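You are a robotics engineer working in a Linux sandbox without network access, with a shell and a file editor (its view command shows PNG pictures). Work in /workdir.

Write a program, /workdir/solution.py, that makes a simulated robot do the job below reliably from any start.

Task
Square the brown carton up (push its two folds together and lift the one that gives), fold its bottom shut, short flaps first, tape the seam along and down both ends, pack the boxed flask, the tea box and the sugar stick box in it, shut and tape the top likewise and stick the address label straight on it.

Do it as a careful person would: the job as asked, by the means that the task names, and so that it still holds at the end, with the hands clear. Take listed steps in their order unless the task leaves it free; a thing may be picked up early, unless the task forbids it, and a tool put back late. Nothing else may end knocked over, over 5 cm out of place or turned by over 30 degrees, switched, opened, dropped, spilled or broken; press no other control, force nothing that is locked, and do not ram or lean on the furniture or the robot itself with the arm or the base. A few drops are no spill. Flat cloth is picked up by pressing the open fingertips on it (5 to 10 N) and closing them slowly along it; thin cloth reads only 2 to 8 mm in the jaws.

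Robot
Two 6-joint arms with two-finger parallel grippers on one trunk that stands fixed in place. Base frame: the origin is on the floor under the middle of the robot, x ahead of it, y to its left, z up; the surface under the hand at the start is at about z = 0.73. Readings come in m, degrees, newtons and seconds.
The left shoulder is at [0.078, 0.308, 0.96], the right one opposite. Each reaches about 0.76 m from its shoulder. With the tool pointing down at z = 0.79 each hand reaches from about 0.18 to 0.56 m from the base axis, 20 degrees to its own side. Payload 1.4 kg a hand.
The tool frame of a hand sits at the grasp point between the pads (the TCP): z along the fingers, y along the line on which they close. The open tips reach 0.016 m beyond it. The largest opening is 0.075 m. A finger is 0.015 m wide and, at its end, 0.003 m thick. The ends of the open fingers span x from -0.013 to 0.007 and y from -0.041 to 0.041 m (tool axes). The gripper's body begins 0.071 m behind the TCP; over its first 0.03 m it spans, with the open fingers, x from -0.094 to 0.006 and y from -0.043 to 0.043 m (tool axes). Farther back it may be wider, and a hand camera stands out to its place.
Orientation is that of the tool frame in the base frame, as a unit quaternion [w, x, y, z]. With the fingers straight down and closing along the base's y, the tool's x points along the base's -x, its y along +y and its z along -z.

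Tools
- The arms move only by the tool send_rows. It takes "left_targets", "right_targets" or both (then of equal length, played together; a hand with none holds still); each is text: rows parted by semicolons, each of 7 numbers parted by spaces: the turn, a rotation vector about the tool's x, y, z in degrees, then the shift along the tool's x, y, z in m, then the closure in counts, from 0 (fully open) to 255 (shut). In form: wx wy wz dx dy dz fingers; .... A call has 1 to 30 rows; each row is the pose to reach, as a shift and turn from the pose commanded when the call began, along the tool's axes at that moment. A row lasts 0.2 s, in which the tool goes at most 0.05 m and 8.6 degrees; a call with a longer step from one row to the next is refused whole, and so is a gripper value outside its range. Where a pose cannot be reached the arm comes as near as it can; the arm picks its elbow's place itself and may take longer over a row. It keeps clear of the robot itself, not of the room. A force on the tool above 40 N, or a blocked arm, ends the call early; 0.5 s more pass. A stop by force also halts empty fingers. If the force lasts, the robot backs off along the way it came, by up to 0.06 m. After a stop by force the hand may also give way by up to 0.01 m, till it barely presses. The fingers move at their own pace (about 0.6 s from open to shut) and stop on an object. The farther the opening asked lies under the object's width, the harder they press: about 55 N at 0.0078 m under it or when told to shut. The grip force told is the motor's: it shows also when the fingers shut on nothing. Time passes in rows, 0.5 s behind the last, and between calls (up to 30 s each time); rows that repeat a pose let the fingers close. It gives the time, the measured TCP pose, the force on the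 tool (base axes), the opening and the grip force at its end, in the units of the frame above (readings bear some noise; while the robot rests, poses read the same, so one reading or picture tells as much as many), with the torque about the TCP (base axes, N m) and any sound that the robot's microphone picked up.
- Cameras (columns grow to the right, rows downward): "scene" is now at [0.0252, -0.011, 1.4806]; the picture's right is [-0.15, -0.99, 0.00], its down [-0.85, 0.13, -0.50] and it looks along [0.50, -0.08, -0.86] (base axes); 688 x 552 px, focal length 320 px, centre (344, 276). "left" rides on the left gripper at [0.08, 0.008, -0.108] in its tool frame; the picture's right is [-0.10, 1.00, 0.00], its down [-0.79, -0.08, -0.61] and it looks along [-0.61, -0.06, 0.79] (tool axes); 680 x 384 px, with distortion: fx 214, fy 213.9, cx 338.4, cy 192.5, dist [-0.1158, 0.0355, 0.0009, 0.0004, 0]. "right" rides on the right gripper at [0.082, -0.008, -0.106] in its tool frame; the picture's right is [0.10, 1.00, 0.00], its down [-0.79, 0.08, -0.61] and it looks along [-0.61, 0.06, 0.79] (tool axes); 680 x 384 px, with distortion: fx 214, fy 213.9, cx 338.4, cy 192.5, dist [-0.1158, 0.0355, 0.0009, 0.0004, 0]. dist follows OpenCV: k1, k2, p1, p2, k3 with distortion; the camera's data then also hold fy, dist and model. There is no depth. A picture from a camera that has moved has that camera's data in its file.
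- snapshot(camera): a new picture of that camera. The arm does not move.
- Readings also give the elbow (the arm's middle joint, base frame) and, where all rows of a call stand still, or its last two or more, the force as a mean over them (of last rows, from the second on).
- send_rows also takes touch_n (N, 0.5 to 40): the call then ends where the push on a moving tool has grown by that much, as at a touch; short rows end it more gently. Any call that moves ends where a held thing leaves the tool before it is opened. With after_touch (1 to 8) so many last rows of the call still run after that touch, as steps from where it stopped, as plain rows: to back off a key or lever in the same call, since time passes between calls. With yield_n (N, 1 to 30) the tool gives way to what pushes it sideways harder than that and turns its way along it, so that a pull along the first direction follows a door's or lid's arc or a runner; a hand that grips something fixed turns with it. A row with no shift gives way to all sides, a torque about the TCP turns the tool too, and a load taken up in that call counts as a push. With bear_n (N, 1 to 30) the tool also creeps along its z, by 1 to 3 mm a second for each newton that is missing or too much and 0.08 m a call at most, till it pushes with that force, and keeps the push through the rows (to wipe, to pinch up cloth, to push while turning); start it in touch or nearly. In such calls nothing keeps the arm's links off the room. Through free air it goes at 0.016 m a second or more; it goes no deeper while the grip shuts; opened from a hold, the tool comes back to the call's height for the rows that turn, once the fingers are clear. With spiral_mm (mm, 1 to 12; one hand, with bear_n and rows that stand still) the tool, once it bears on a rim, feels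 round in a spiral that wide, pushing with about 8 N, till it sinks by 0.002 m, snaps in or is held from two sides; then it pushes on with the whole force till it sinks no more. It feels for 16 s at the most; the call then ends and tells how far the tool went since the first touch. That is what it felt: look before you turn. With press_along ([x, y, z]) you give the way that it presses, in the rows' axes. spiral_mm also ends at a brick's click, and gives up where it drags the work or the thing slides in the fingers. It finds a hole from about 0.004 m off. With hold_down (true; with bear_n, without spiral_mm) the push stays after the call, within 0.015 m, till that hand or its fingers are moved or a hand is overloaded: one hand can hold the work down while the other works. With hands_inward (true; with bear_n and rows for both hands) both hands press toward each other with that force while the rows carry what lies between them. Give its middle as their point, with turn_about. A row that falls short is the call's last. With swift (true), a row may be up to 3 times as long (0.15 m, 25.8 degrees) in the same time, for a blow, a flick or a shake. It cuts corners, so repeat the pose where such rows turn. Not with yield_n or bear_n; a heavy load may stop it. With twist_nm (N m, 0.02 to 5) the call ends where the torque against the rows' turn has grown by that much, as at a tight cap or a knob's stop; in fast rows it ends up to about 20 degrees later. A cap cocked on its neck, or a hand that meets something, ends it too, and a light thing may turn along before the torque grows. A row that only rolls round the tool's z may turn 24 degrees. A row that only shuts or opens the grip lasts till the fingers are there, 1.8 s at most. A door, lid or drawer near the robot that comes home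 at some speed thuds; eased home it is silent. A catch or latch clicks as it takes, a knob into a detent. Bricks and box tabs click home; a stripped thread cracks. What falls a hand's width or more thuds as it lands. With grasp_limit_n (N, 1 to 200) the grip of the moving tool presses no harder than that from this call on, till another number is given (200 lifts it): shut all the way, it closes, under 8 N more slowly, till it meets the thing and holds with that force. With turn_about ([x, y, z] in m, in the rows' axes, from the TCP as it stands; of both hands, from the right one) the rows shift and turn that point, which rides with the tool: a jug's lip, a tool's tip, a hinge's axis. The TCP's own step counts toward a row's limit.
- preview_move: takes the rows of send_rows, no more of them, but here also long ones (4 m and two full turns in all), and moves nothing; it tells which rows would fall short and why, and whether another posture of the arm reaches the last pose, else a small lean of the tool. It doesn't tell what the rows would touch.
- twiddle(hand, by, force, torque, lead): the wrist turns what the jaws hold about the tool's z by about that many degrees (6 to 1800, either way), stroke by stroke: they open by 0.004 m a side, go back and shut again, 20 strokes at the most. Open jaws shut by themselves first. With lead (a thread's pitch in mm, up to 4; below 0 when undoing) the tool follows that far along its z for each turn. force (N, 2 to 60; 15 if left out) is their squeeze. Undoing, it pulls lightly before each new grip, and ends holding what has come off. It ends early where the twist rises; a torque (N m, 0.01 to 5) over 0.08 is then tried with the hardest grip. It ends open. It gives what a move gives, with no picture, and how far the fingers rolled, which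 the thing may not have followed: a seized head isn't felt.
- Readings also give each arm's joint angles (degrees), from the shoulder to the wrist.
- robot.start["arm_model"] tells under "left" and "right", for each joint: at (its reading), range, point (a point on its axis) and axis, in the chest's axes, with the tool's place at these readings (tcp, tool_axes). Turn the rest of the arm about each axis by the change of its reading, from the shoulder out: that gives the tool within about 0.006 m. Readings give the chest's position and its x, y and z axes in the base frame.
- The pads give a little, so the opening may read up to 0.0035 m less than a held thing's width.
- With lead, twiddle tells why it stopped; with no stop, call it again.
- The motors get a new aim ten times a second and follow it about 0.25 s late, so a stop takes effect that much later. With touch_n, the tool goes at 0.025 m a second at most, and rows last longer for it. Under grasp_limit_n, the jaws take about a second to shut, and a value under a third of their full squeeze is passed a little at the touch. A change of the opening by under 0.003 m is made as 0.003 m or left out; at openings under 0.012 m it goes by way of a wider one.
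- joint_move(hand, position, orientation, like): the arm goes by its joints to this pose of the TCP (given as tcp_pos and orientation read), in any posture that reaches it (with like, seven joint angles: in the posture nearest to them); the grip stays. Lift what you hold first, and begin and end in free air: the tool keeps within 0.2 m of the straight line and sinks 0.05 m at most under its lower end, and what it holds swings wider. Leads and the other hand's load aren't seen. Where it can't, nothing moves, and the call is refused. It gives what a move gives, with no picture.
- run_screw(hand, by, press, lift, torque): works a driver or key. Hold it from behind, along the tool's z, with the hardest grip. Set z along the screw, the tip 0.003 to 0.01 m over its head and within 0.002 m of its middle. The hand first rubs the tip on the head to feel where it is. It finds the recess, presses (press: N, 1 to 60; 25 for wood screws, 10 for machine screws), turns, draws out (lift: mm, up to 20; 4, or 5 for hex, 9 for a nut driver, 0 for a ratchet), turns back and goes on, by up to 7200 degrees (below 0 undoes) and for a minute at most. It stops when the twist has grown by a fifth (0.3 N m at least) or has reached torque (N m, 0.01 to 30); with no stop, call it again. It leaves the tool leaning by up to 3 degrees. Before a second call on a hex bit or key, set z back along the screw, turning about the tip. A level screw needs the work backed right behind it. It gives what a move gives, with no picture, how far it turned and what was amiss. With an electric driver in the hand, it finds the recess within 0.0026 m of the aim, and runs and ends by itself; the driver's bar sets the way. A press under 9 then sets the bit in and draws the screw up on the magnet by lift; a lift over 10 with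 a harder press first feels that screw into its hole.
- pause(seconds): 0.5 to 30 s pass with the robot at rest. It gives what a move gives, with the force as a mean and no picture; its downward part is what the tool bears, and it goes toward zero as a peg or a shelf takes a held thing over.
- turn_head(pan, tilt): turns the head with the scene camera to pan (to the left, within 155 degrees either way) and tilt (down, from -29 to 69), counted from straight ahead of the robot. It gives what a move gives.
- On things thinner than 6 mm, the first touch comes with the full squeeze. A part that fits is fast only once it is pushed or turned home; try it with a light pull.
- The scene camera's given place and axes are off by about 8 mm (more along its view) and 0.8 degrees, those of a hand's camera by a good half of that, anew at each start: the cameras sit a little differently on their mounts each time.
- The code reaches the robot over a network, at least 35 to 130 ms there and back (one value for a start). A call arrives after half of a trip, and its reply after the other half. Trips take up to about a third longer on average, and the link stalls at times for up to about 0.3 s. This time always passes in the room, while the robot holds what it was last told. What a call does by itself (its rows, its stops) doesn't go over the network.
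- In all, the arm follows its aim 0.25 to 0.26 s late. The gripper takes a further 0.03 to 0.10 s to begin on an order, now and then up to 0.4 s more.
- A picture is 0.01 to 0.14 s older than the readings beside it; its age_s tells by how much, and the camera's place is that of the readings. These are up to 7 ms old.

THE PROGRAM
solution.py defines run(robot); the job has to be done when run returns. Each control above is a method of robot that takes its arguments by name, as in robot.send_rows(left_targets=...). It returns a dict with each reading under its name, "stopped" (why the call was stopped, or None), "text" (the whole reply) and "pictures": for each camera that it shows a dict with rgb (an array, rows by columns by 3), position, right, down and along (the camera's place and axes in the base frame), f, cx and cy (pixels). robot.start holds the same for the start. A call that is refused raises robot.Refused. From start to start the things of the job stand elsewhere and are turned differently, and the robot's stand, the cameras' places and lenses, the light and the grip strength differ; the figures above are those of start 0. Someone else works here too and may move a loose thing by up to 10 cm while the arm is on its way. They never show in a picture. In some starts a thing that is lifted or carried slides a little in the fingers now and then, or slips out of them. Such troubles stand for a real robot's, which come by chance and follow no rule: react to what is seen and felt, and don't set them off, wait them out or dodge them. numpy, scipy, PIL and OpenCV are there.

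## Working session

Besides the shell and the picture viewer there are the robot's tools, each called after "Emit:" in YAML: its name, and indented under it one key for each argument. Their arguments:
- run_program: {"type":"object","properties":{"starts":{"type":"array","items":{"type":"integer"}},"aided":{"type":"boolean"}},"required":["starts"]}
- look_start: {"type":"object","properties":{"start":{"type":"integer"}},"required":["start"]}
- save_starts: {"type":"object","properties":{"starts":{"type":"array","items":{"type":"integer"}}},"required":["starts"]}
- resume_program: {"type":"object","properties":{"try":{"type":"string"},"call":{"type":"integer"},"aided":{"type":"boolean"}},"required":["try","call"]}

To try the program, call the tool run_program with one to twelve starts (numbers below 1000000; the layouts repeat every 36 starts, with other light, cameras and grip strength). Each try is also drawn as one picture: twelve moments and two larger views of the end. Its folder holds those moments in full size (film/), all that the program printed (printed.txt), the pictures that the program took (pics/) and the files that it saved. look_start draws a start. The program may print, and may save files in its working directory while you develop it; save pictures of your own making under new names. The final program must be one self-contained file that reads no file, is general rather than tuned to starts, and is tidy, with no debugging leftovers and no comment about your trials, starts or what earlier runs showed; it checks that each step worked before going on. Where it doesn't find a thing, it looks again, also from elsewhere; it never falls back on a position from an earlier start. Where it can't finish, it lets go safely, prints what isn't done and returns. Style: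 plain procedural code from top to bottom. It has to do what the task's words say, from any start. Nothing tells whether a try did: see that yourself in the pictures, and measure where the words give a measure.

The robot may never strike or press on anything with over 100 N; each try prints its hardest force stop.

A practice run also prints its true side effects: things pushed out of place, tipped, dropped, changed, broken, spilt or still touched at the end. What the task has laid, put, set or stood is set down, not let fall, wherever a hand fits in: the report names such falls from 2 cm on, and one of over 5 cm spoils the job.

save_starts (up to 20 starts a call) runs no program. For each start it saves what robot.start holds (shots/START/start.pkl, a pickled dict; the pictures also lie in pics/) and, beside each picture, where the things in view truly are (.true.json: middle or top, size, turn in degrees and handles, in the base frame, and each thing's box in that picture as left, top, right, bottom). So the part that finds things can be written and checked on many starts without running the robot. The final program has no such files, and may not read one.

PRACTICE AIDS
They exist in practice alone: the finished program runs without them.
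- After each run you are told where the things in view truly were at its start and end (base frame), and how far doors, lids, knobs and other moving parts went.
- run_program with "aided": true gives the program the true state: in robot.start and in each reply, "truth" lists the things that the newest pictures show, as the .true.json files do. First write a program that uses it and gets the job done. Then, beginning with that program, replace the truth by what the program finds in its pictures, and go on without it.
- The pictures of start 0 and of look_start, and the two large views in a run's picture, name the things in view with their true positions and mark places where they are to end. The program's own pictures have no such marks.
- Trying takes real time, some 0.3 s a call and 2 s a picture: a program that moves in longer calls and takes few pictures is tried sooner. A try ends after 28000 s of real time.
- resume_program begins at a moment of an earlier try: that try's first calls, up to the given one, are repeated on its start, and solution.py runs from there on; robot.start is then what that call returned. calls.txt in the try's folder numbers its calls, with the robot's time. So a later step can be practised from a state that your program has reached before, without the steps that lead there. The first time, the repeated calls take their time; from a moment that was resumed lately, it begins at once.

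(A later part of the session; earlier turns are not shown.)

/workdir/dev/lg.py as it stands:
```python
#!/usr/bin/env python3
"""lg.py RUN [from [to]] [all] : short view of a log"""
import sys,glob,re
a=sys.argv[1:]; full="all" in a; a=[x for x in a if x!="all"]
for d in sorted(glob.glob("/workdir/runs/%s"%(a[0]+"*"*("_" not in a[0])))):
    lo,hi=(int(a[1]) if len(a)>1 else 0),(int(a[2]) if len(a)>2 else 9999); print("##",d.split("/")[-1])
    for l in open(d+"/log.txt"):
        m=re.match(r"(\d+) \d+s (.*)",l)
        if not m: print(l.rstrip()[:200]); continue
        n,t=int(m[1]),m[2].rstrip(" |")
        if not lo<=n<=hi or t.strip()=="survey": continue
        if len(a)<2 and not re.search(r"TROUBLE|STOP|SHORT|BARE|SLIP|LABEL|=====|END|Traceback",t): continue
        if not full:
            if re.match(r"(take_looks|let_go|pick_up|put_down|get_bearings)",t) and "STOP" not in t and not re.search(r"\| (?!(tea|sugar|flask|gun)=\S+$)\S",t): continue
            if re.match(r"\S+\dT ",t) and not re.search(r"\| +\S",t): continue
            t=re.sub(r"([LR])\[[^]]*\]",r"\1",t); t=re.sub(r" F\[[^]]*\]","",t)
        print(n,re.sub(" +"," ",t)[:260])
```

```bash
cd /workdir; python3 dev/lg.py $(ls -t runs | head -1) 233 270 all | cut -c1-230;  python3 dev/lg.py 111_start13 | cut -c1-200; python3 dev/lg.py 111_start13 50 110 all | grep -v "find\|pick_up\|put_down" | cut -c1-250
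```

```text
## 114_start32
233 ===== 4 lay it on its end real 3s
234  carton prepare:2240 bottom up 0.87 [475,-128] 71 sh-0 err [5,1] -0
235  survey [flask 0.74 [422,232] -35 err [0,3] -0] [tea 0.69 [577,246] -15 err [-2,3] 1] [sugar 0.81 [343,163] 101 err [0,4] -0]
235  plan gun back=[547,-702]12(0.8) gun=[420,-500]55(0.8) shut upright=[455,-150]12(0.8) tape upright=[480,-130]60(0.8) pack=[420,-40]35(0.8) on end=[370,-150]0(0.8) lift=[475,-128]70(0.8) 0.1s
236  carton lay_on_end:1466 bottom up 0.87 [475,-128] 71 sh-1 err [5,1] -0
237 lay_on_end:1472T |L[386,25,904] e[1,-1,0] r0 F[3,0,0] o75.0 | kb=90 fb=90 lb=90 lw=88 rb=90
238 lay_on_end:1472T |R[317,-198,919] e[2,-2,3] r0 F[0,-2,3] o74.9
240 lay_on_end:1479 |L[377,-2,871] e[2,0,2] r0 F[-1,1,1] o75.0 |R[327,-169,882] e[2,-1,0] r0 F[0,-2,4] o74.9
241 lay_on_end:1481 |L[371,-15,873] e[0,1,4] r1 F[-3,7,4] o75.0 |R[332,-152,884] e[2,1,3] r1 F[-2,-7,2] o75.0 | in=[475,-127,911,-20,0]
242 lay_on_end:1482 |L[403,-76,1045] e[0,2,-7] r2 F[8,0,3] o75.0 |R[392,-221,1051] e[-7,0,1] r2 F[-1,-5,0] o75.0 | in=[469,-156,914,-21,0]
244 lay_on_end:1484 |L[404,-81,998] e[1,-3,14] r2 F[2,4,3] o75.0 |R[396,-225,990] e[-2,-4,8] r2 F[-3,-5,0] o75.0 | in=[460,-152,856,91,0]
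245 lay_on_end:1486 |L[402,-30,1017] e[-1,-2,-3] r0 F[-6,2,-4] o75.0 |R[396,-271,1021] e[-2,1,2] r0 F[-2,1,-1] o74.9
246 lay_on_end:1488T |L[203,560,1019] e[3,0,-1] r0 F[2,2,1] o75.0 |R e[-2,1,2] r0 F[-2,1,0] o74.9
247 lay_on_end:1488T |R[201,-559,1022] e[1,1,2] r1 F[2,-2,2] o74.9
248  carton recognise_carton:902 on end 0.81 [378,-151] -0 sh-0 upright:0.84 bottom up:0.62 on end:0.81
248 ===== 5 stand it upright real 36s
249  carton prepare:2240 on end 0.81 [378,-151] -0 sh-0
250  plan 0.1s
251  carton stand_up:1407 on end 0.81 [378,-151] -0 sh-0
252 stand_up:1413T |R[259,-151,1002] e[0,0,4] r0 F[2,1,2] o50.0
254 stand_up:1415 |R[402,-150,1027] e[-1,1,0] r0 F[-2,-1,-3] o14.3 | C=[463,-237,862,178,89]
255 stand_up:1416 |R[406,-148,1037] e[1,3,6] r1 F[-2,-2,-3] o3.0 | C=[449,-237,864,178,88]
256 stand_up:1418 |R[438,-67,1006] e[0,0,1] r1 F[-6,-5,-4] o3.0 | C=[333,-79,833,124,88]
257 stand_up:1419 |R[466,-102,949] e[0,3,1] r0 F[2,2,3] o3.0 | C=[342,-90,805,125,89] lt=11
258 stand_up:1421 |R[487,-134,955] e[2,-1,-2] r0 F[-3,-3,-2] o75.0 | in=[417,-51,738,122,0] lt=-1
259 stand_up:1423T |R[200,-561,1020] e[0,-1,0] r0 F[2,-2,2] o75.0
260  carton recognise_carton:902 upright 0.86 [419,-47] 33 sh-0 err [2,4] 1 upright:0.86 bottom up:0.85 on end:0.82
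260 ===== 6 pack the flask real 66s
261  carton prepare:2240 upright 0.87 [419,-47] 33 sh-0 err [2,4] 1
262  plan 0.1s
263 pick_up:1035T |L[435,225,841] e[0,1,1] r0 F[-1,1,1] o75.0
264  find [flask 0.70 [421,229] -36 err [-1,0] -1]
265 pick_up:1043 |L[434,223,821] e[0,1,1] r0 F[2,0,1] o75.0
266 pick_up:1045 |L[434,221,780] e[1,-1,0] r0 F[2,1,0] o75.0
267 pick_up:1050 |L[434,220,779] e[1,-1,-1] r0 F[1,1,0] o53.4
268 pick_up:1056 |L[434,218,853] e[0,-3,-2] r0 F[-1,1,-3] o53.2 | flask=[421,227,831,144,0]
269  find
269  find
269  find [gun 0.82 [423,-505] 57 err [0,1] 2]
270  carton pack:1983 upright 0.87 [419,-47] 33 sh0 err [2,4] 1
## 111_start13
0 ===== 0 find the things real 0s
30 ===== 1 square the carton real 42s
94 SHORT pop_open:1292 left row 2 (row 2: the arm would meet the robot's body; short by 0.01 m and 0.0 degrees)
95 SHORT pop_open:1294 left row 1 (row 1: the arm would meet the robot's body; short by 0.006 m and 0.0 degrees)
96 SHORT pop_open:1294 left row 1 (row 1: the arm would meet the robot's body; short by 0.008 m and 1.0 degrees)
97 TROUBLE pop_open:1300 the fingers aren't at the folds
104 ===== 1 square the carton real 177s
137 ===== 1 square the carton real 249s
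138 TROUBLE command:214 the left arm doesn't reach
139 square_carton:1350T |L e[4,0,-1] r0 o74.9 | STOP the left arm doesn't reach
141 ===== 1 square the carton real 254s
142 TROUBLE command:214 the left arm doesn't reach
143 square_carton:1350T |L e[4,0,-1] r0 o74.9 | STOP the left arm doesn't reach
145 ===== 1 square the carton real 259s
146 TROUBLE command:214 the left arm doesn't reach
147 square_carton:1350T |L e[4,0,-1] r0 o74.9 | STOP the left arm doesn't reach
149 END real 264s
## 111_start13
71 prepare:2235T |L[203,561,1019] e[3,1,-1] r0 F[1,1,2] o74.9
73 drag:1211T |R[474,-311,810] e[3,-1,2] r0 F[4,0,0] o74.9
75 through:1204 |R[472,-310,776] e[1,0,3] r0 F[0,0,2] o74.9
76 through:1204 |R[470,-311,759] e[-1,-1,1] r0 F[-1,0,8] o74.9
77 through:1204 |R[344,-198,760] e[8,-1,3] r2 F[3,-2,6] o74.9 | C=[360,-122,732,-90,0]
78 through:1204 |R[334,-201,812] e[-2,-4,-6] r1 F[0,0,-1] o74.9
79 slide_flat:1330T |R[201,-560,1018] e[1,0,-2] r0 F[2,-3,0] o74.9
80  survey [flat 0.92 [358,-208] 1]
81 drag:1211T |L[353,-46,802] e[-2,-1,-2] r1 F[-4,5,0] o74.9
82 drag:1211T |R[357,-287,810] e[1,1,2] r0 F[2,-2,1] o74.9
84 through:1204 |L[354,-47,771] e[0,-1,3] r1 F[-4,5,2] o74.9 |R[357,-286,777] e[2,1,3] r0 F[0,1,1] o74.9
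85 through:1204 |L[355,-46,756] e[0,-1,2] r1 F[1,-1,7] o74.9 |R[355,-288,760] e[-1,-1,1] r0 F[0,1,10] o74.9
86 through:1204 |L[317,-60,756] e[-7,-2,2] r3 F[0,0,5] o74.9 |R[388,-291,759] e[-15,-4,0] r3 F[-8,0,10] o74.9 | C=[345,-132,732,-74,0]
87 through:1204 |L[322,-57,806] e[-1,1,-8] r1 F[0,-1,-2] o74.9 |R[399,-289,811] e[-3,-2,-7] r1 F[0,-1,0] o74.9
88 slide_flat:1330T |L[203,560,1020] e[3,0,0] r0 F[-1,-3,-3] o74.9
89 slide_flat:1330T |R[200,-560,1018] e[0,0,-2] r0 F[0,4,-3] o74.9
90  survey [flat 0.94 [366,-214] 16]
91 pop_open:1289T |L[297,10,804] e[1,0,0] r0 F[-1,2,2] o0.0
92 pop_open:1290T |R[426,-446,814] e[-1,-1,4] r0 F[3,-1,-1] o18.5
94 SHORT pop_open:1292 left row 2 (row 2: the arm would meet the robot's body; short by 0.01 m and 0.0 degrees)
94 pop_open:1292 |L[297,9,785] e[1,-1,26] r0 F[0,1,0] o0.0 |R[428,-446,783] e[1,-1,18] r0 F[0,0,2] o18.5
95 SHORT pop_open:1294 left row 1 (row 1: the arm would meet the robot's body; short by 0.006 m and 0.0 degrees)
96 SHORT pop_open:1294 left row 1 (row 1: the arm would meet the robot's body; short by 0.008 m and 1.0 degrees)
96 pop_open:1294 |L[297,9,784] e[1,-1,40] r0 F[1,-1,1] o0.0 |R[426,-445,770] e[0,0,20] r0 F[0,1,1] o18.5
97 pop_open:1297 |L e[1,-1,40] r0 F[0,0,1] o0.0 |R[393,-373,758] e[-23,38,-11] r10 F[0,0,0] o18.9 | C=[343,-86,732,-78,0]
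97 TROUBLE pop_open:1300 the fingers aren't at the folds
99 let_go:1083 |L[285,26,881] e[11,-14,32] r7 F[3,-4,-1] o15.0 |R e[-23,38,-11] r10 F[1,-1,1] o18.9
100 let_go:1083 |R[395,-400,828] e[-1,3,-2] r1 F[-4,3,0] o33.9
102 stand_back:2273T |L[202,559,1015] e[2,-1,-5] r0 F[0,-2,-2] o74.9
103 stand_back:2273T |R[200,-559,1019] e[0,1,-1] r1 F[1,-2,1] o74.9
104 ===== 1 square the carton real 177s
105  survey [flask 0.53 [583,235] -72 err [1,2] 0]
105  plan lift=[500,-170]60(0.8) 0.4s
106 drag:1211T |R[356,-170,809] e[1,0,1] r0 F[0,0,1] o74.9
108 through:1204 |R[355,-168,774] e[0,2,1] r0 F[-1,0,2] o74.9
109 through:1204 |R[354,-170,760] e[-1,0,2] r0 F[0,1,7] o74.9
110 through:1204 |R[379,-229,760] e[1,-2,2] r1 F[-2,2,6] o74.9 | C=[368,-143,732,-78,0]
```

```bash
cd /workdir; wc -l src/*.py; ls runs | tail -20
```

```text
   456 src/1_arm.py
   528 src/2_vision.py
   262 src/3_things.py
   250 src/4_erect.py
   441 src/5_close.py
    75 src/6_pack.py
    91 src/7_label.py
   152 src/8_plan.py
    63 src/9_run.py
  2318 total
110_start27
110_start28
110_start29
110_start31
110_start32
110_start33
110_start35
111_start0
111_start11
111_start12
111_start13
111_start21
111_start24
111_start32
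111_start33
111_start35
111_start4
112_start24
113_start32
114_start32
```

```bash
cd /workdir; cat src/1_arm.py
```

```text
"""Sets up a flat carton, tapes its bottom, packs three boxes, tapes its top and labels it.

Lengths are in metres, angles in degrees, forces in newtons, all in the robot's base frame unless said otherwise.
"""
import re
from contextlib import suppress
from itertools import product

import cv2
import numpy as np
from scipy.ndimage import map_coordinates
from scipy.spatial.transform import Rotation

X, Y, Z = np.eye(3)
TABLE = 0.73
HANDS = ("left", "right")
SIDE = {"left": 1.0, "right": -1.0}
CHANCE = np.random.default_rng(0)

STATE = {}   # the robot, its last reply and what has been learnt about the cameras and the table
ARMS = {}    # for each hand: its calibration, the way it was last sent to and what it holds
THINGS = {}  # for each thing on the table: the middle of its footprint, its yaw and its size
PLAN = {}    # for each stage of the job: the place on the table at which the arms can do it
DONE = set()


class Trouble(Exception):
    """A step did not work."""


def check(worked, complaint):
    if not worked:
        raise Trouble(complaint)


# ---------------------------------------------------------------- geometry

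def cos(degrees):
    return np.cos(np.radians(degrees))


def sin(degrees):
    return np.sin(np.radians(degrees))


def heading(degrees):
    return np.array([cos(degrees), sin(degrees), 0.0])


def wrap(degrees, period=360):
    return (degrees + period / 2) % period - period / 2


def turn(axis, degrees):
    x, y, z = axis
    cross = np.array([[0, -z, y], [z, 0, -x], [-y, x, 0]])
    angle = np.radians(degrees)[..., None, None]
    return np.eye(3) + np.sin(angle) * cross + (1 - np.cos(angle)) * (cross @ cross)


def rotvec(axes):
    return Rotation.from_matrix(axes).as_rotvec(degrees=True)


def tool(yaw, pitch, roll=0.0):
    """Axes of a tool that points along `yaw`, `pitch` below the level, with its camera underneath."""
    return turn(Z, yaw) @ turn(Y, pitch - 90) @ np.diag([-1.0, 1, -1]) @ turn(Z, roll)


def on_table(x, y):
    return np.array([x, y, TABLE])


def block(centre, size):
    return np.array([[x, y, z] for x in (-0.5, 0.5) for y in (-0.5, 0.5) for z in (-0.5, 0.5)]) * size + centre


def posed(parts, x, y, yaw):
    axes = turn(Z, yaw)
    return [on_table(x, y) + part @ axes.T for part in parts]


def blend(one, other, part):
    """The place, a middle and a yaw, part of the way from one to another."""
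    return one[0] + (other[0] - one[0]) * part, one[1] + (other[1] - one[1]) * part


def apart(one, other):
    """How far two places differ, with a degree counted as two millimetres."""
    return np.hypot(np.linalg.norm((one[0] - other[0])[:2]), 0.002 * wrap(one[1] - other[1], 180))


def gap(one, other):
    """The gap between the footprints of two things; negative where they overlap."""
    sides = [turn(Z, yaw)[:2, :2] for _, yaw, _ in (one, other)]
    normals = np.hstack(sides).T
    extent = sum(np.abs(normals @ axes) @ np.asarray(thing[2][:2]) / 2 for axes, thing in zip(sides, (one, other)))
    return (np.abs(normals @ (one[0] - other[0])[:2]) - extent).max()


# ---------------------------------------------------------------- the arms

LIMITS = np.array([[-148, 173], [-88, 118], [2, 175], [-88, 88], [2, 178], [-118, 118]], float)
SAFE_LIMITS = LIMITS + [[0, 0], [0, 0], [18, 0], [0, 0], [0, 0], [0, 0]]
STIFFNESS = np.array([80.0, 80, 80, 10, 10, 10])
FELL_SHORT = " hand out of reach, approached as far as the arm can"
TIP = np.array([0, 0, 0.016])
WIDE = 0.075
HAND_BALLS = np.array([[-0.003, 0, 0.006, 0.011], [-0.01, 0, -0.018, 0.02], [-0.02, 0, -0.042, 0.03], [-0.058, 0, -0.052, 0.028],
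                       [-0.015, 0.025, -0.08, 0.026], [-0.015, -0.025, -0.08, 0.026], [-0.072, 0.025, -0.08, 0.026],
                       [-0.072, -0.025, -0.08, 0.026], [-0.044, 0, -0.12, 0.038], [-0.044, 0, -0.165, 0.04],
                       [0.08, 0, -0.108, 0.022], [0.035, 0, -0.11, 0.015]])
TRUNK = [(on_table(0.04, 0), 0, (0.24, 0.86, 0.14)), (on_table(0, 0), 0, (0.14, 0.14, 0.8)),
         (on_table(0.06, 0.3), 0, (0.1, 0.1, 0.28)), (on_table(0.06, -0.3), 0, (0.1, 0.1, 0.28))]


def root(hand):
    return np.array([0.06, 0.3 * SIDE[hand], 0.96]) + ARMS[hand]["shift"]


def forward(hand, q):
    """Shoulder, elbow, wrist, wrist centre and TCP at these joint angles, and the tool's axes."""
    s, q = -SIDE[hand], np.transpose(q)
    r1 = turn(Z, s * q[0])
    r2 = r1 @ turn(Y, q[1])
    r3 = r2 @ turn(Y, q[2] - 90)
    r4 = r3 @ turn(Y, q[3] - 90)
    r6 = r4 @ turn(X, -s * (q[4] - 90)) @ turn(Z, -s * q[5])
    links = [r1 @ [0.02, 0, 0], r2 @ [0, 0, 0.264], r3 @ [0.245, 0, 0.06], r4 @ [0, 0, -0.074], r6 @ [-0.044, 0, -0.1663]]
    return root(hand) + np.cumsum(links, axis=0), r6 @ np.diag([-1.0, 1, -1])


def inverse(hand, p, R):
    """Joint angles for this pose, and how many degrees (or millimetres of stretch) are left to the arm's limits."""
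    s = -SIDE[hand]
    wrist = p - R @ [0.044, 0, 0.1663] - root(hand)
    yaw = np.degrees(np.arctan2(wrist[1], wrist[0]))
    local = turn(Z, -yaw) @ R @ np.diag([-1.0, 1, -1])
    pitch = wrap(np.degrees(np.arctan2(local[2, 2], -local[0, 2])) - 90) + 90
    side = np.degrees(np.arcsin(np.clip(-local[1, 2], -1, 1)))
    a = np.hypot(wrist[0], wrist[1]) - 0.02 - 0.074 * cos(pitch)
    b = wrist[2] + 0.074 * sin(pitch)
    upper, lower = 0.264, np.hypot(0.245, 0.06)
    d = min(np.hypot(a, b), 0.997 * (upper + lower))
    q2 = 90 - np.degrees(np.arctan2(b, a) + np.arccos(np.clip((upper ** 2 + d ** 2 - lower ** 2) / (2 * upper * d), -1, 1)))
    q3 = np.degrees(np.arccos(np.clip((d ** 2 - upper ** 2 - lower ** 2) / (2 * upper * lower), -1, 1)) + np.arctan2(0.06, 0.245))
    roll = (turn(Y, pitch - 90) @ turn(X, side)).T @ local
    q = np.array([s * yaw, q2, q3, pitch - q2 - q3 + 90, 90 - s * side, -s * np.degrees(np.arctan2(roll[1, 0], roll[0, 0]))])
    return q, min(spare(hand, q), (upper + lower - np.hypot(a, b)) * 1000)


def spare(hand, q):
    read = q - ARMS[hand]["offset"]
    return min((read - LIMITS[:, 0]).min(), (LIMITS[:, 1] - read).min())


def wind_up(hand, q, wrench):
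    """How far the soft joints give while the hand exerts this force and torque. An arm that gives much more counts as blocked."""
    if not wrench.any():
        return np.zeros(6)
    points, R = forward(hand, q)
    s = -SIDE[hand]
    across = turn(Z, s * q[0]) @ Y
    ahead = turn(Z, s * q[0]) @ turn(Y, q[1] + q[2] + q[3] - 180) @ X
    axes = np.array([s * Z, across, across, across, -s * ahead, s * R[:, 2]])
    levers = points[4] - np.vstack([root(hand), points[[0, 1, 2, 3, 3]]])
    give = np.degrees((np.cross(axes, levers) @ wrench[:3] + axes @ wrench[3:]) / STIFFNESS)
    return give * 17 / max(np.linalg.norm(give @ axes), 17)


def way(p, R, width=None, push=(0, 0, 0), at=None, twist=(0, 0, 0)):
    """A true pose of the TCP, the opening, and what the hand exerts there: `push` at the point `at`, and `twist`."""
    p, push = np.array(p, float), np.array(push, float)
    return p, R, width, np.r_[push, twist + np.cross(np.zeros(3) if at is None else at - p, push)]


def read_pose(hand):
    w, x, y, z = STATE["last"][hand + "_orientation"]
    return np.array(STATE["last"][hand + "_tcp_pos"]), Rotation.from_quat([x, y, z, w]).as_matrix()


def joints(hand):
    p, R = read_pose(hand)
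    return inverse(hand, p + ARMS[hand]["shift"], R)[0] + ARMS[hand]["offset"]


def pose(hand):
    points, R = forward(hand, joints(hand))
    return points[4], R


def point_of(hand, spot):
    p, R = pose(hand)
    return p + R @ spot


def lag(hand):
    """How far the TCP is from where it was sent."""
    return pose(hand)[0] - ARMS[hand]["way"][0]


def skew(hand):
    """By how much the tool is turned from where it was sent."""
    return np.linalg.norm(rotvec(pose(hand)[1] @ ARMS[hand]["way"][1].T))


def opening(hand):
    return STATE["last"][hand + "_opening"]


def command(hand, p, R, wrench):
    """The pose to send so that the soft arm truly stands at (p, R) while it exerts the wrench."""
    q, margin = inverse(hand, p, R)
    check(margin > -25, "the %s arm doesn't reach" % hand)
    points, axes = forward(hand, np.clip(q - ARMS[hand]["offset"] + ARMS[hand]["trim"] + wind_up(hand, q, wrench), *SAFE_LIMITS.T))
    return points[4] - ARMS[hand]["shift"], axes


def trim(*hands):
    """From now on, aims further by what the joints lag behind."""
    for hand in hands:
        behind = inverse(hand, *ARMS[hand]["way"][:2])[0] - joints(hand)
        ARMS[hand]["trim"] = np.clip(ARMS[hand]["trim"] + behind, -3, 3)


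def untrim(*hands):
    for hand in hands:
        ARMS[hand]["trim"] = np.zeros(6)


def rows_for(paths, speed, spin):
    """Rows that take the hands along their paths: the number of the way that each leads to, and each hand's aim."""
    rows, aims = [], {hand: ARMS[hand]["aim"] for hand in paths}
    for k, ways in enumerate(zip(*paths.values())):
        legs = {}
        for hand, (p, R, _, wrench) in zip(paths, ways):
            (p0, R0), (p1, R1) = aims[hand], command(hand, p, R, wrench)
            legs[hand], aims[hand] = (p0, R0, p1 - p0, rotvec(R0.T @ R1)), (p1, R1)
        seconds = max(max(np.linalg.norm(shift) / speed, np.linalg.norm(swing) / spin) for _, _, shift, swing in legs.values())
        count = max(1, int(np.ceil(seconds / 0.2 - 1e-6)))
        for part in np.arange(1, count + 1) / count:
            rows.append((k, {hand: (p0 + shift * part, R0 @ Rotation.from_rotvec(swing * part, degrees=True).as_matrix())
                             for hand, (p0, R0, shift, swing) in legs.items()}))
    return rows


def follow(paths, speed=0.2, spin=40.0, **options):
    """Plays equally long lists of ways for the given hands, together. A way that falls short is left for the next one."""
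    paths = {hand: [(p, R, ARMS[hand]["way"][2] if width is None else width, wrench) for p, R, width, wrench in path] for hand, path in paths.items()}
    rows = rows_for(paths, speed, spin)
    while rows:
        count = int(np.ceil(len(rows) / np.ceil(len(rows) / 30)))
        chunk, rows, texts = rows[:count], rows[count:], {}
        for hand, path in paths.items():
            p0, R0 = ARMS[hand]["aim"]
            texts[hand + "_targets"] = "; ".join("%.3f %.3f %.3f %.5f %.5f %.5f %d" % (
                *rotvec(R0.T @ aims[hand][1]), *(R0.T @ (aims[hand][0] - p0)), round(255 * (1 - path[k][2] / WIDE))) for k, aims in chunk)
        STATE["last"] = STATE["robot"].send_rows(**texts, **options)
        short = {hand: re.match(r"row (\d+)", STATE["last"].get(hand + FELL_SHORT, "")) for hand in paths}
        k, aims = chunk[min([int(found[1]) for found in short.values() if found] + [count]) - 1]
        for hand, path in paths.items():
            ARMS[hand].update(way=path[k], aim=aims[hand])
        if STATE["last"]["stopped"] or any(gone_limp(hand) for hand in HANDS):
            resume_after_stop(paths)
            raise Trouble(STATE["last"]["stopped"] or "an arm has gone limp")
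        if any(short.values()):
            for hand in paths:
                if short[hand]:
                    ARMS[hand].update(aim=command(hand, *pose(hand), paths[hand][k][3]), adrift=True)
                paths[hand] = paths[hand][k + 1:]
            rows = rows_for(paths, speed, spin)


def settle(hand):
    """After a stop or a short row the hand's aim is known only roughly. A joint move, in free air, sets it anew."""
    p, R = ARMS[hand]["aim"]
    if ARMS[hand]["adrift"]:
        with suppress(STATE["robot"].Refused):
            STATE["last"] = STATE["robot"].joint_move(hand=hand, position=p.tolist(), like=list(STATE["last"][hand + "_joint angles"]),
                                                      orientation=np.roll(Rotation.from_matrix(R).as_quat(), 1).tolist())
            ARMS[hand]["adrift"] = False


def gone_limp(hand):
    """Whether an empty hand stands far from its aim and yet presses on nothing."""
    given = np.linalg.norm(rotvec(read_pose(hand)[1] @ ARMS[hand]["aim"][1].T))
    force, torque = (np.linalg.norm(STATE["last"][hand + reading]) for reading in ("_wrist_force", "_moment"))
    return given > 12 and force < 4 and torque < 0.3 and not ARMS[hand]["held"] and ARMS[hand]["way"][3].any()


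def resume_after_stop(moving):
    """A stop leaves both hands limp where they stand."""
    for hand in HANDS:
        ARMS[hand].update(aim=read_pose(hand), adrift=True)
        if "(%s hand): the held thing left" % hand in str(STATE["last"]["stopped"]):
            ARMS[hand]["held"] = []
        if hand in moving:
            ARMS[hand]["way"] = way(*pose(hand), ARMS[hand]["way"][2])
            untrim(hand)


def move(hand, *path, **options):
    follow({hand: path}, **options)


def both(*makers, **options):
    follow({hand: [make(hand) for make in makers] for hand in HANDS}, **options)


def body(hand, q, width, held):
    """Middles and radii of balls that cover the forearm, the hand and what it holds."""
    (_, elbow, wrist, centre, tcp), R = forward(hand, q)
    ahead = np.cross(centre - wrist, turn(Z, -SIDE[hand] * np.transpose(q)[0]) @ Y)
    spread = np.array([0, width / 2, 0, 0])
    balls = np.vstack([HAND_BALLS[:3] + spread, HAND_BALLS[:3] - spread, HAND_BALLS[3:], *held])
    arm = [np.linspace(elbow, wrist, 6, axis=-2), np.linspace(centre, centre + 0.6 * ahead, 2, axis=-2)]
    middles = np.concatenate(arm + [tcp[..., None, :] + balls[:, :3] @ np.swapaxes(R, -1, -2)], axis=-2)
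    return middles, np.r_[np.full(8, 0.042), balls[:, 3]]


def present_body(hand):
    return body(hand, joints(hand), opening(hand), ARMS[hand]["held"])


def room(middles, radii, things):
    """How far balls keep from the trunk and from the things. A fourth figure in a size tells how far the front leans back."""
    gaps = []
    for centre, yaw, size in TRUNK + list(things):
        local = (middles - centre) @ turn(Z, yaw)
        d = np.abs(local) - np.multiply(size[:3], (0.5, 0.5, 1))
        gaps.append(np.linalg.norm(np.maximum(d, 0), axis=-1) + np.minimum(d.max(-1), 0))
        if len(size) > 3:
            gaps[-1] = np.maximum(gaps[-1], (local + size[0] / 2 * X) @ (sin(size[3]) * Z - cos(size[3]) * X))
    return (np.min(gaps, axis=0) - radii).min(-1)


def obstacles(*but):
    return [thing for name, thing in THINGS.items() if name not in but]


def route(hand, start, end):
    """Joint angles to pass so that the arm keeps clear of the table, the things and the other arm, with its wrist ahead of its shoulder."""
    others, sizes = present_body("left" if hand == "right" else "right")
    things, ends = obstacles(), np.array([start, end])

    def clearance(q):
        middles, radii = body(hand, q, ARMS[hand]["way"][2], ARMS[hand]["held"])
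        between = (np.linalg.norm(middles[..., None, :] - others, axis=-1) - sizes).min(-1) - 0.01
        ahead = ((middles[..., 6, :] - root(hand)) * (turn(Z, -SIDE[hand] * q[:, 0]) @ X)).sum(-1) - 0.06
        return np.min([room(middles, radii, things), (np.minimum(between, middles[..., 2] - TABLE) - radii).min(-1), ahead], axis=0)

    tight = clearance(ends)

    def free(a, b, margin=0.03):
        q = np.linspace(a, b, int(np.abs(b - a).max() / 2.5) + 2)
        need = np.minimum((tight + 0.001 * np.abs(q[:, None] - ends).max(-1)).min(-1), margin) - 0.003
        return (clearance(q) >= need).all()

    def scattered(q, by):
        return np.clip(q + CHANCE.normal(size=6) * by, LIMITS[:, 0] + [8, 8, 25, 8, 8, 8], LIMITS[:, 1] - 8)

    def length(a, b, c):
        middles = body(hand, np.vstack([np.linspace(a, b, 5), np.linspace(b, c, 5)]), 0, ARMS[hand]["held"])[0]
        return np.linalg.norm(np.diff(middles, axis=0), axis=-1).sum()

    def drawn_tight(path):
        for i in CHANCE.permutation(list(range(1, len(path) - 1)) * 150):
            a, b, c = path[i - 1:i + 2]
            q = scattered(b + ((a + c) / 2 - b) * CHANCE.uniform(0, 0.4), CHANCE.uniform(0, 8))
            if length(a, q, c) < length(a, b, c) and free(a, q, 0.04) and free(q, c, 0.04):
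                path[i] = q
        return path[1:]

    trees = [[[start]], [[end]]]
    for k in range(2000):
        ours, theirs = trees[k % 2], trees[1 - k % 2]
        target = scattered(ends[k % 2], CHANCE.uniform(10, 50))
        path = min(ours, key=lambda branch: np.linalg.norm(branch[-1] - target))
        if k > 0:
            step = path[-1] + (target - path[-1]) * min(1, 30 / np.linalg.norm(target - path[-1]))
            if not free(path[-1], step):
                continue
            path = path + [step]
            ours.append(path)
        other = min(theirs, key=lambda branch: np.linalg.norm(branch[-1] - path[-1]))
        if free(path[-1], other[-1]):
            path = other + path[::-1] if k % 2 else path + other[::-1]
            short = [start]
            while len(path) > 1:
                path = path[next(i for i in range(len(path) - 1, 0, -1) if i == 1 or free(path[0], path[i])):]
                short.append(path[0])
            return drawn_tight(short)
    raise Trouble("the %s arm finds no free way" % hand)


def travel(hand, goal):
    """Takes a hand through free air to a way."""
    p, R, width, wrench = ARMS[hand]["way"]
    if goal[2] is not None:
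        width = goal[2]
        ARMS[hand]["way"] = p, R, width, wrench
    q = [inverse(hand, p, R)[0]]
    for via in route(hand, q[0], inverse(hand, *goal[:2])[0]):
        q += list(np.linspace(q[-1], via, int(np.abs(via - q[-1]).max() * 2) + 2)[1:])
    points, axes = forward(hand, np.array(q))
    steps = np.maximum(np.linalg.norm(np.diff(points[4], axis=0), axis=1) / 0.036,
                       np.linalg.norm(rotvec(np.swapaxes(axes[:-1], 1, 2) @ axes[1:]), axis=1) / 7.2)
    rows = np.flatnonzero(np.diff(np.floor(np.cumsum(steps)))) + 1
    untrim(hand)
    settle(hand)
    move(hand, *[(points[4][i], axes[i], width, wrench) for i in rows], goal, speed=0.23, spin=42)
    if np.linalg.norm(lag(hand)) > 0.04:
        ARMS[hand].update(way=way(*pose(hand), width), aim=read_pose(hand), adrift=True)
        raise Trouble("the %s hand doesn't get there" % hand)
    settle(hand)


def resting(hand):
    """A way aside, out of the scene camera's view of the table."""
    return way([0.2, 0.56 * SIDE[hand], 1.02], tool(45 * SIDE[hand], 70), WIDE)


def at_rest(hand):
    return np.linalg.norm(pose(hand)[0] - resting(hand)[0]) < 0.03


def rest(*hands):
    for hand in hands:
        if not at_rest(hand):
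            check(not ARMS[hand]["held"], "the %s hand isn't free" % hand)
            travel(hand, resting(hand))


def arms_apart(left, right):
    """How far the arms keep from each other in the postures that they are sent to for these ways."""
    bodies = []
    for hand, (p, R, width, wrench) in zip(HANDS, (left, right)):
        q = inverse(hand, p, R)[0]
        bodies.append(body(hand, q + wind_up(hand, q, wrench), width, ()))
    (middles, radii), (others, sizes) = bodies
    return (np.linalg.norm(middles[:, None] - others, axis=-1) - radii[:, None] - sizes).min()


def ease(hand, ways, things, held=()):
    """How well ways suit the arm's reach and the room between the things: 1 is ample, below 0 they don't fit."""
    worst = 1.0
    for p, R, width, wrench in ways:
        q, margin = inverse(hand, p, R)
        if margin < -10:
            return margin / 10
        middles, radii = body(hand, q, width, held)
        camera = (p + R @ HAND_BALLS[10, :3])[2] - HAND_BALLS[10, 3] - TABLE
        worst = min(worst, margin / 10, spare(hand, q + wind_up(hand, q, wrench)) / 10, min(room(middles, radii, things), camera) / 0.02)
    return worst
```

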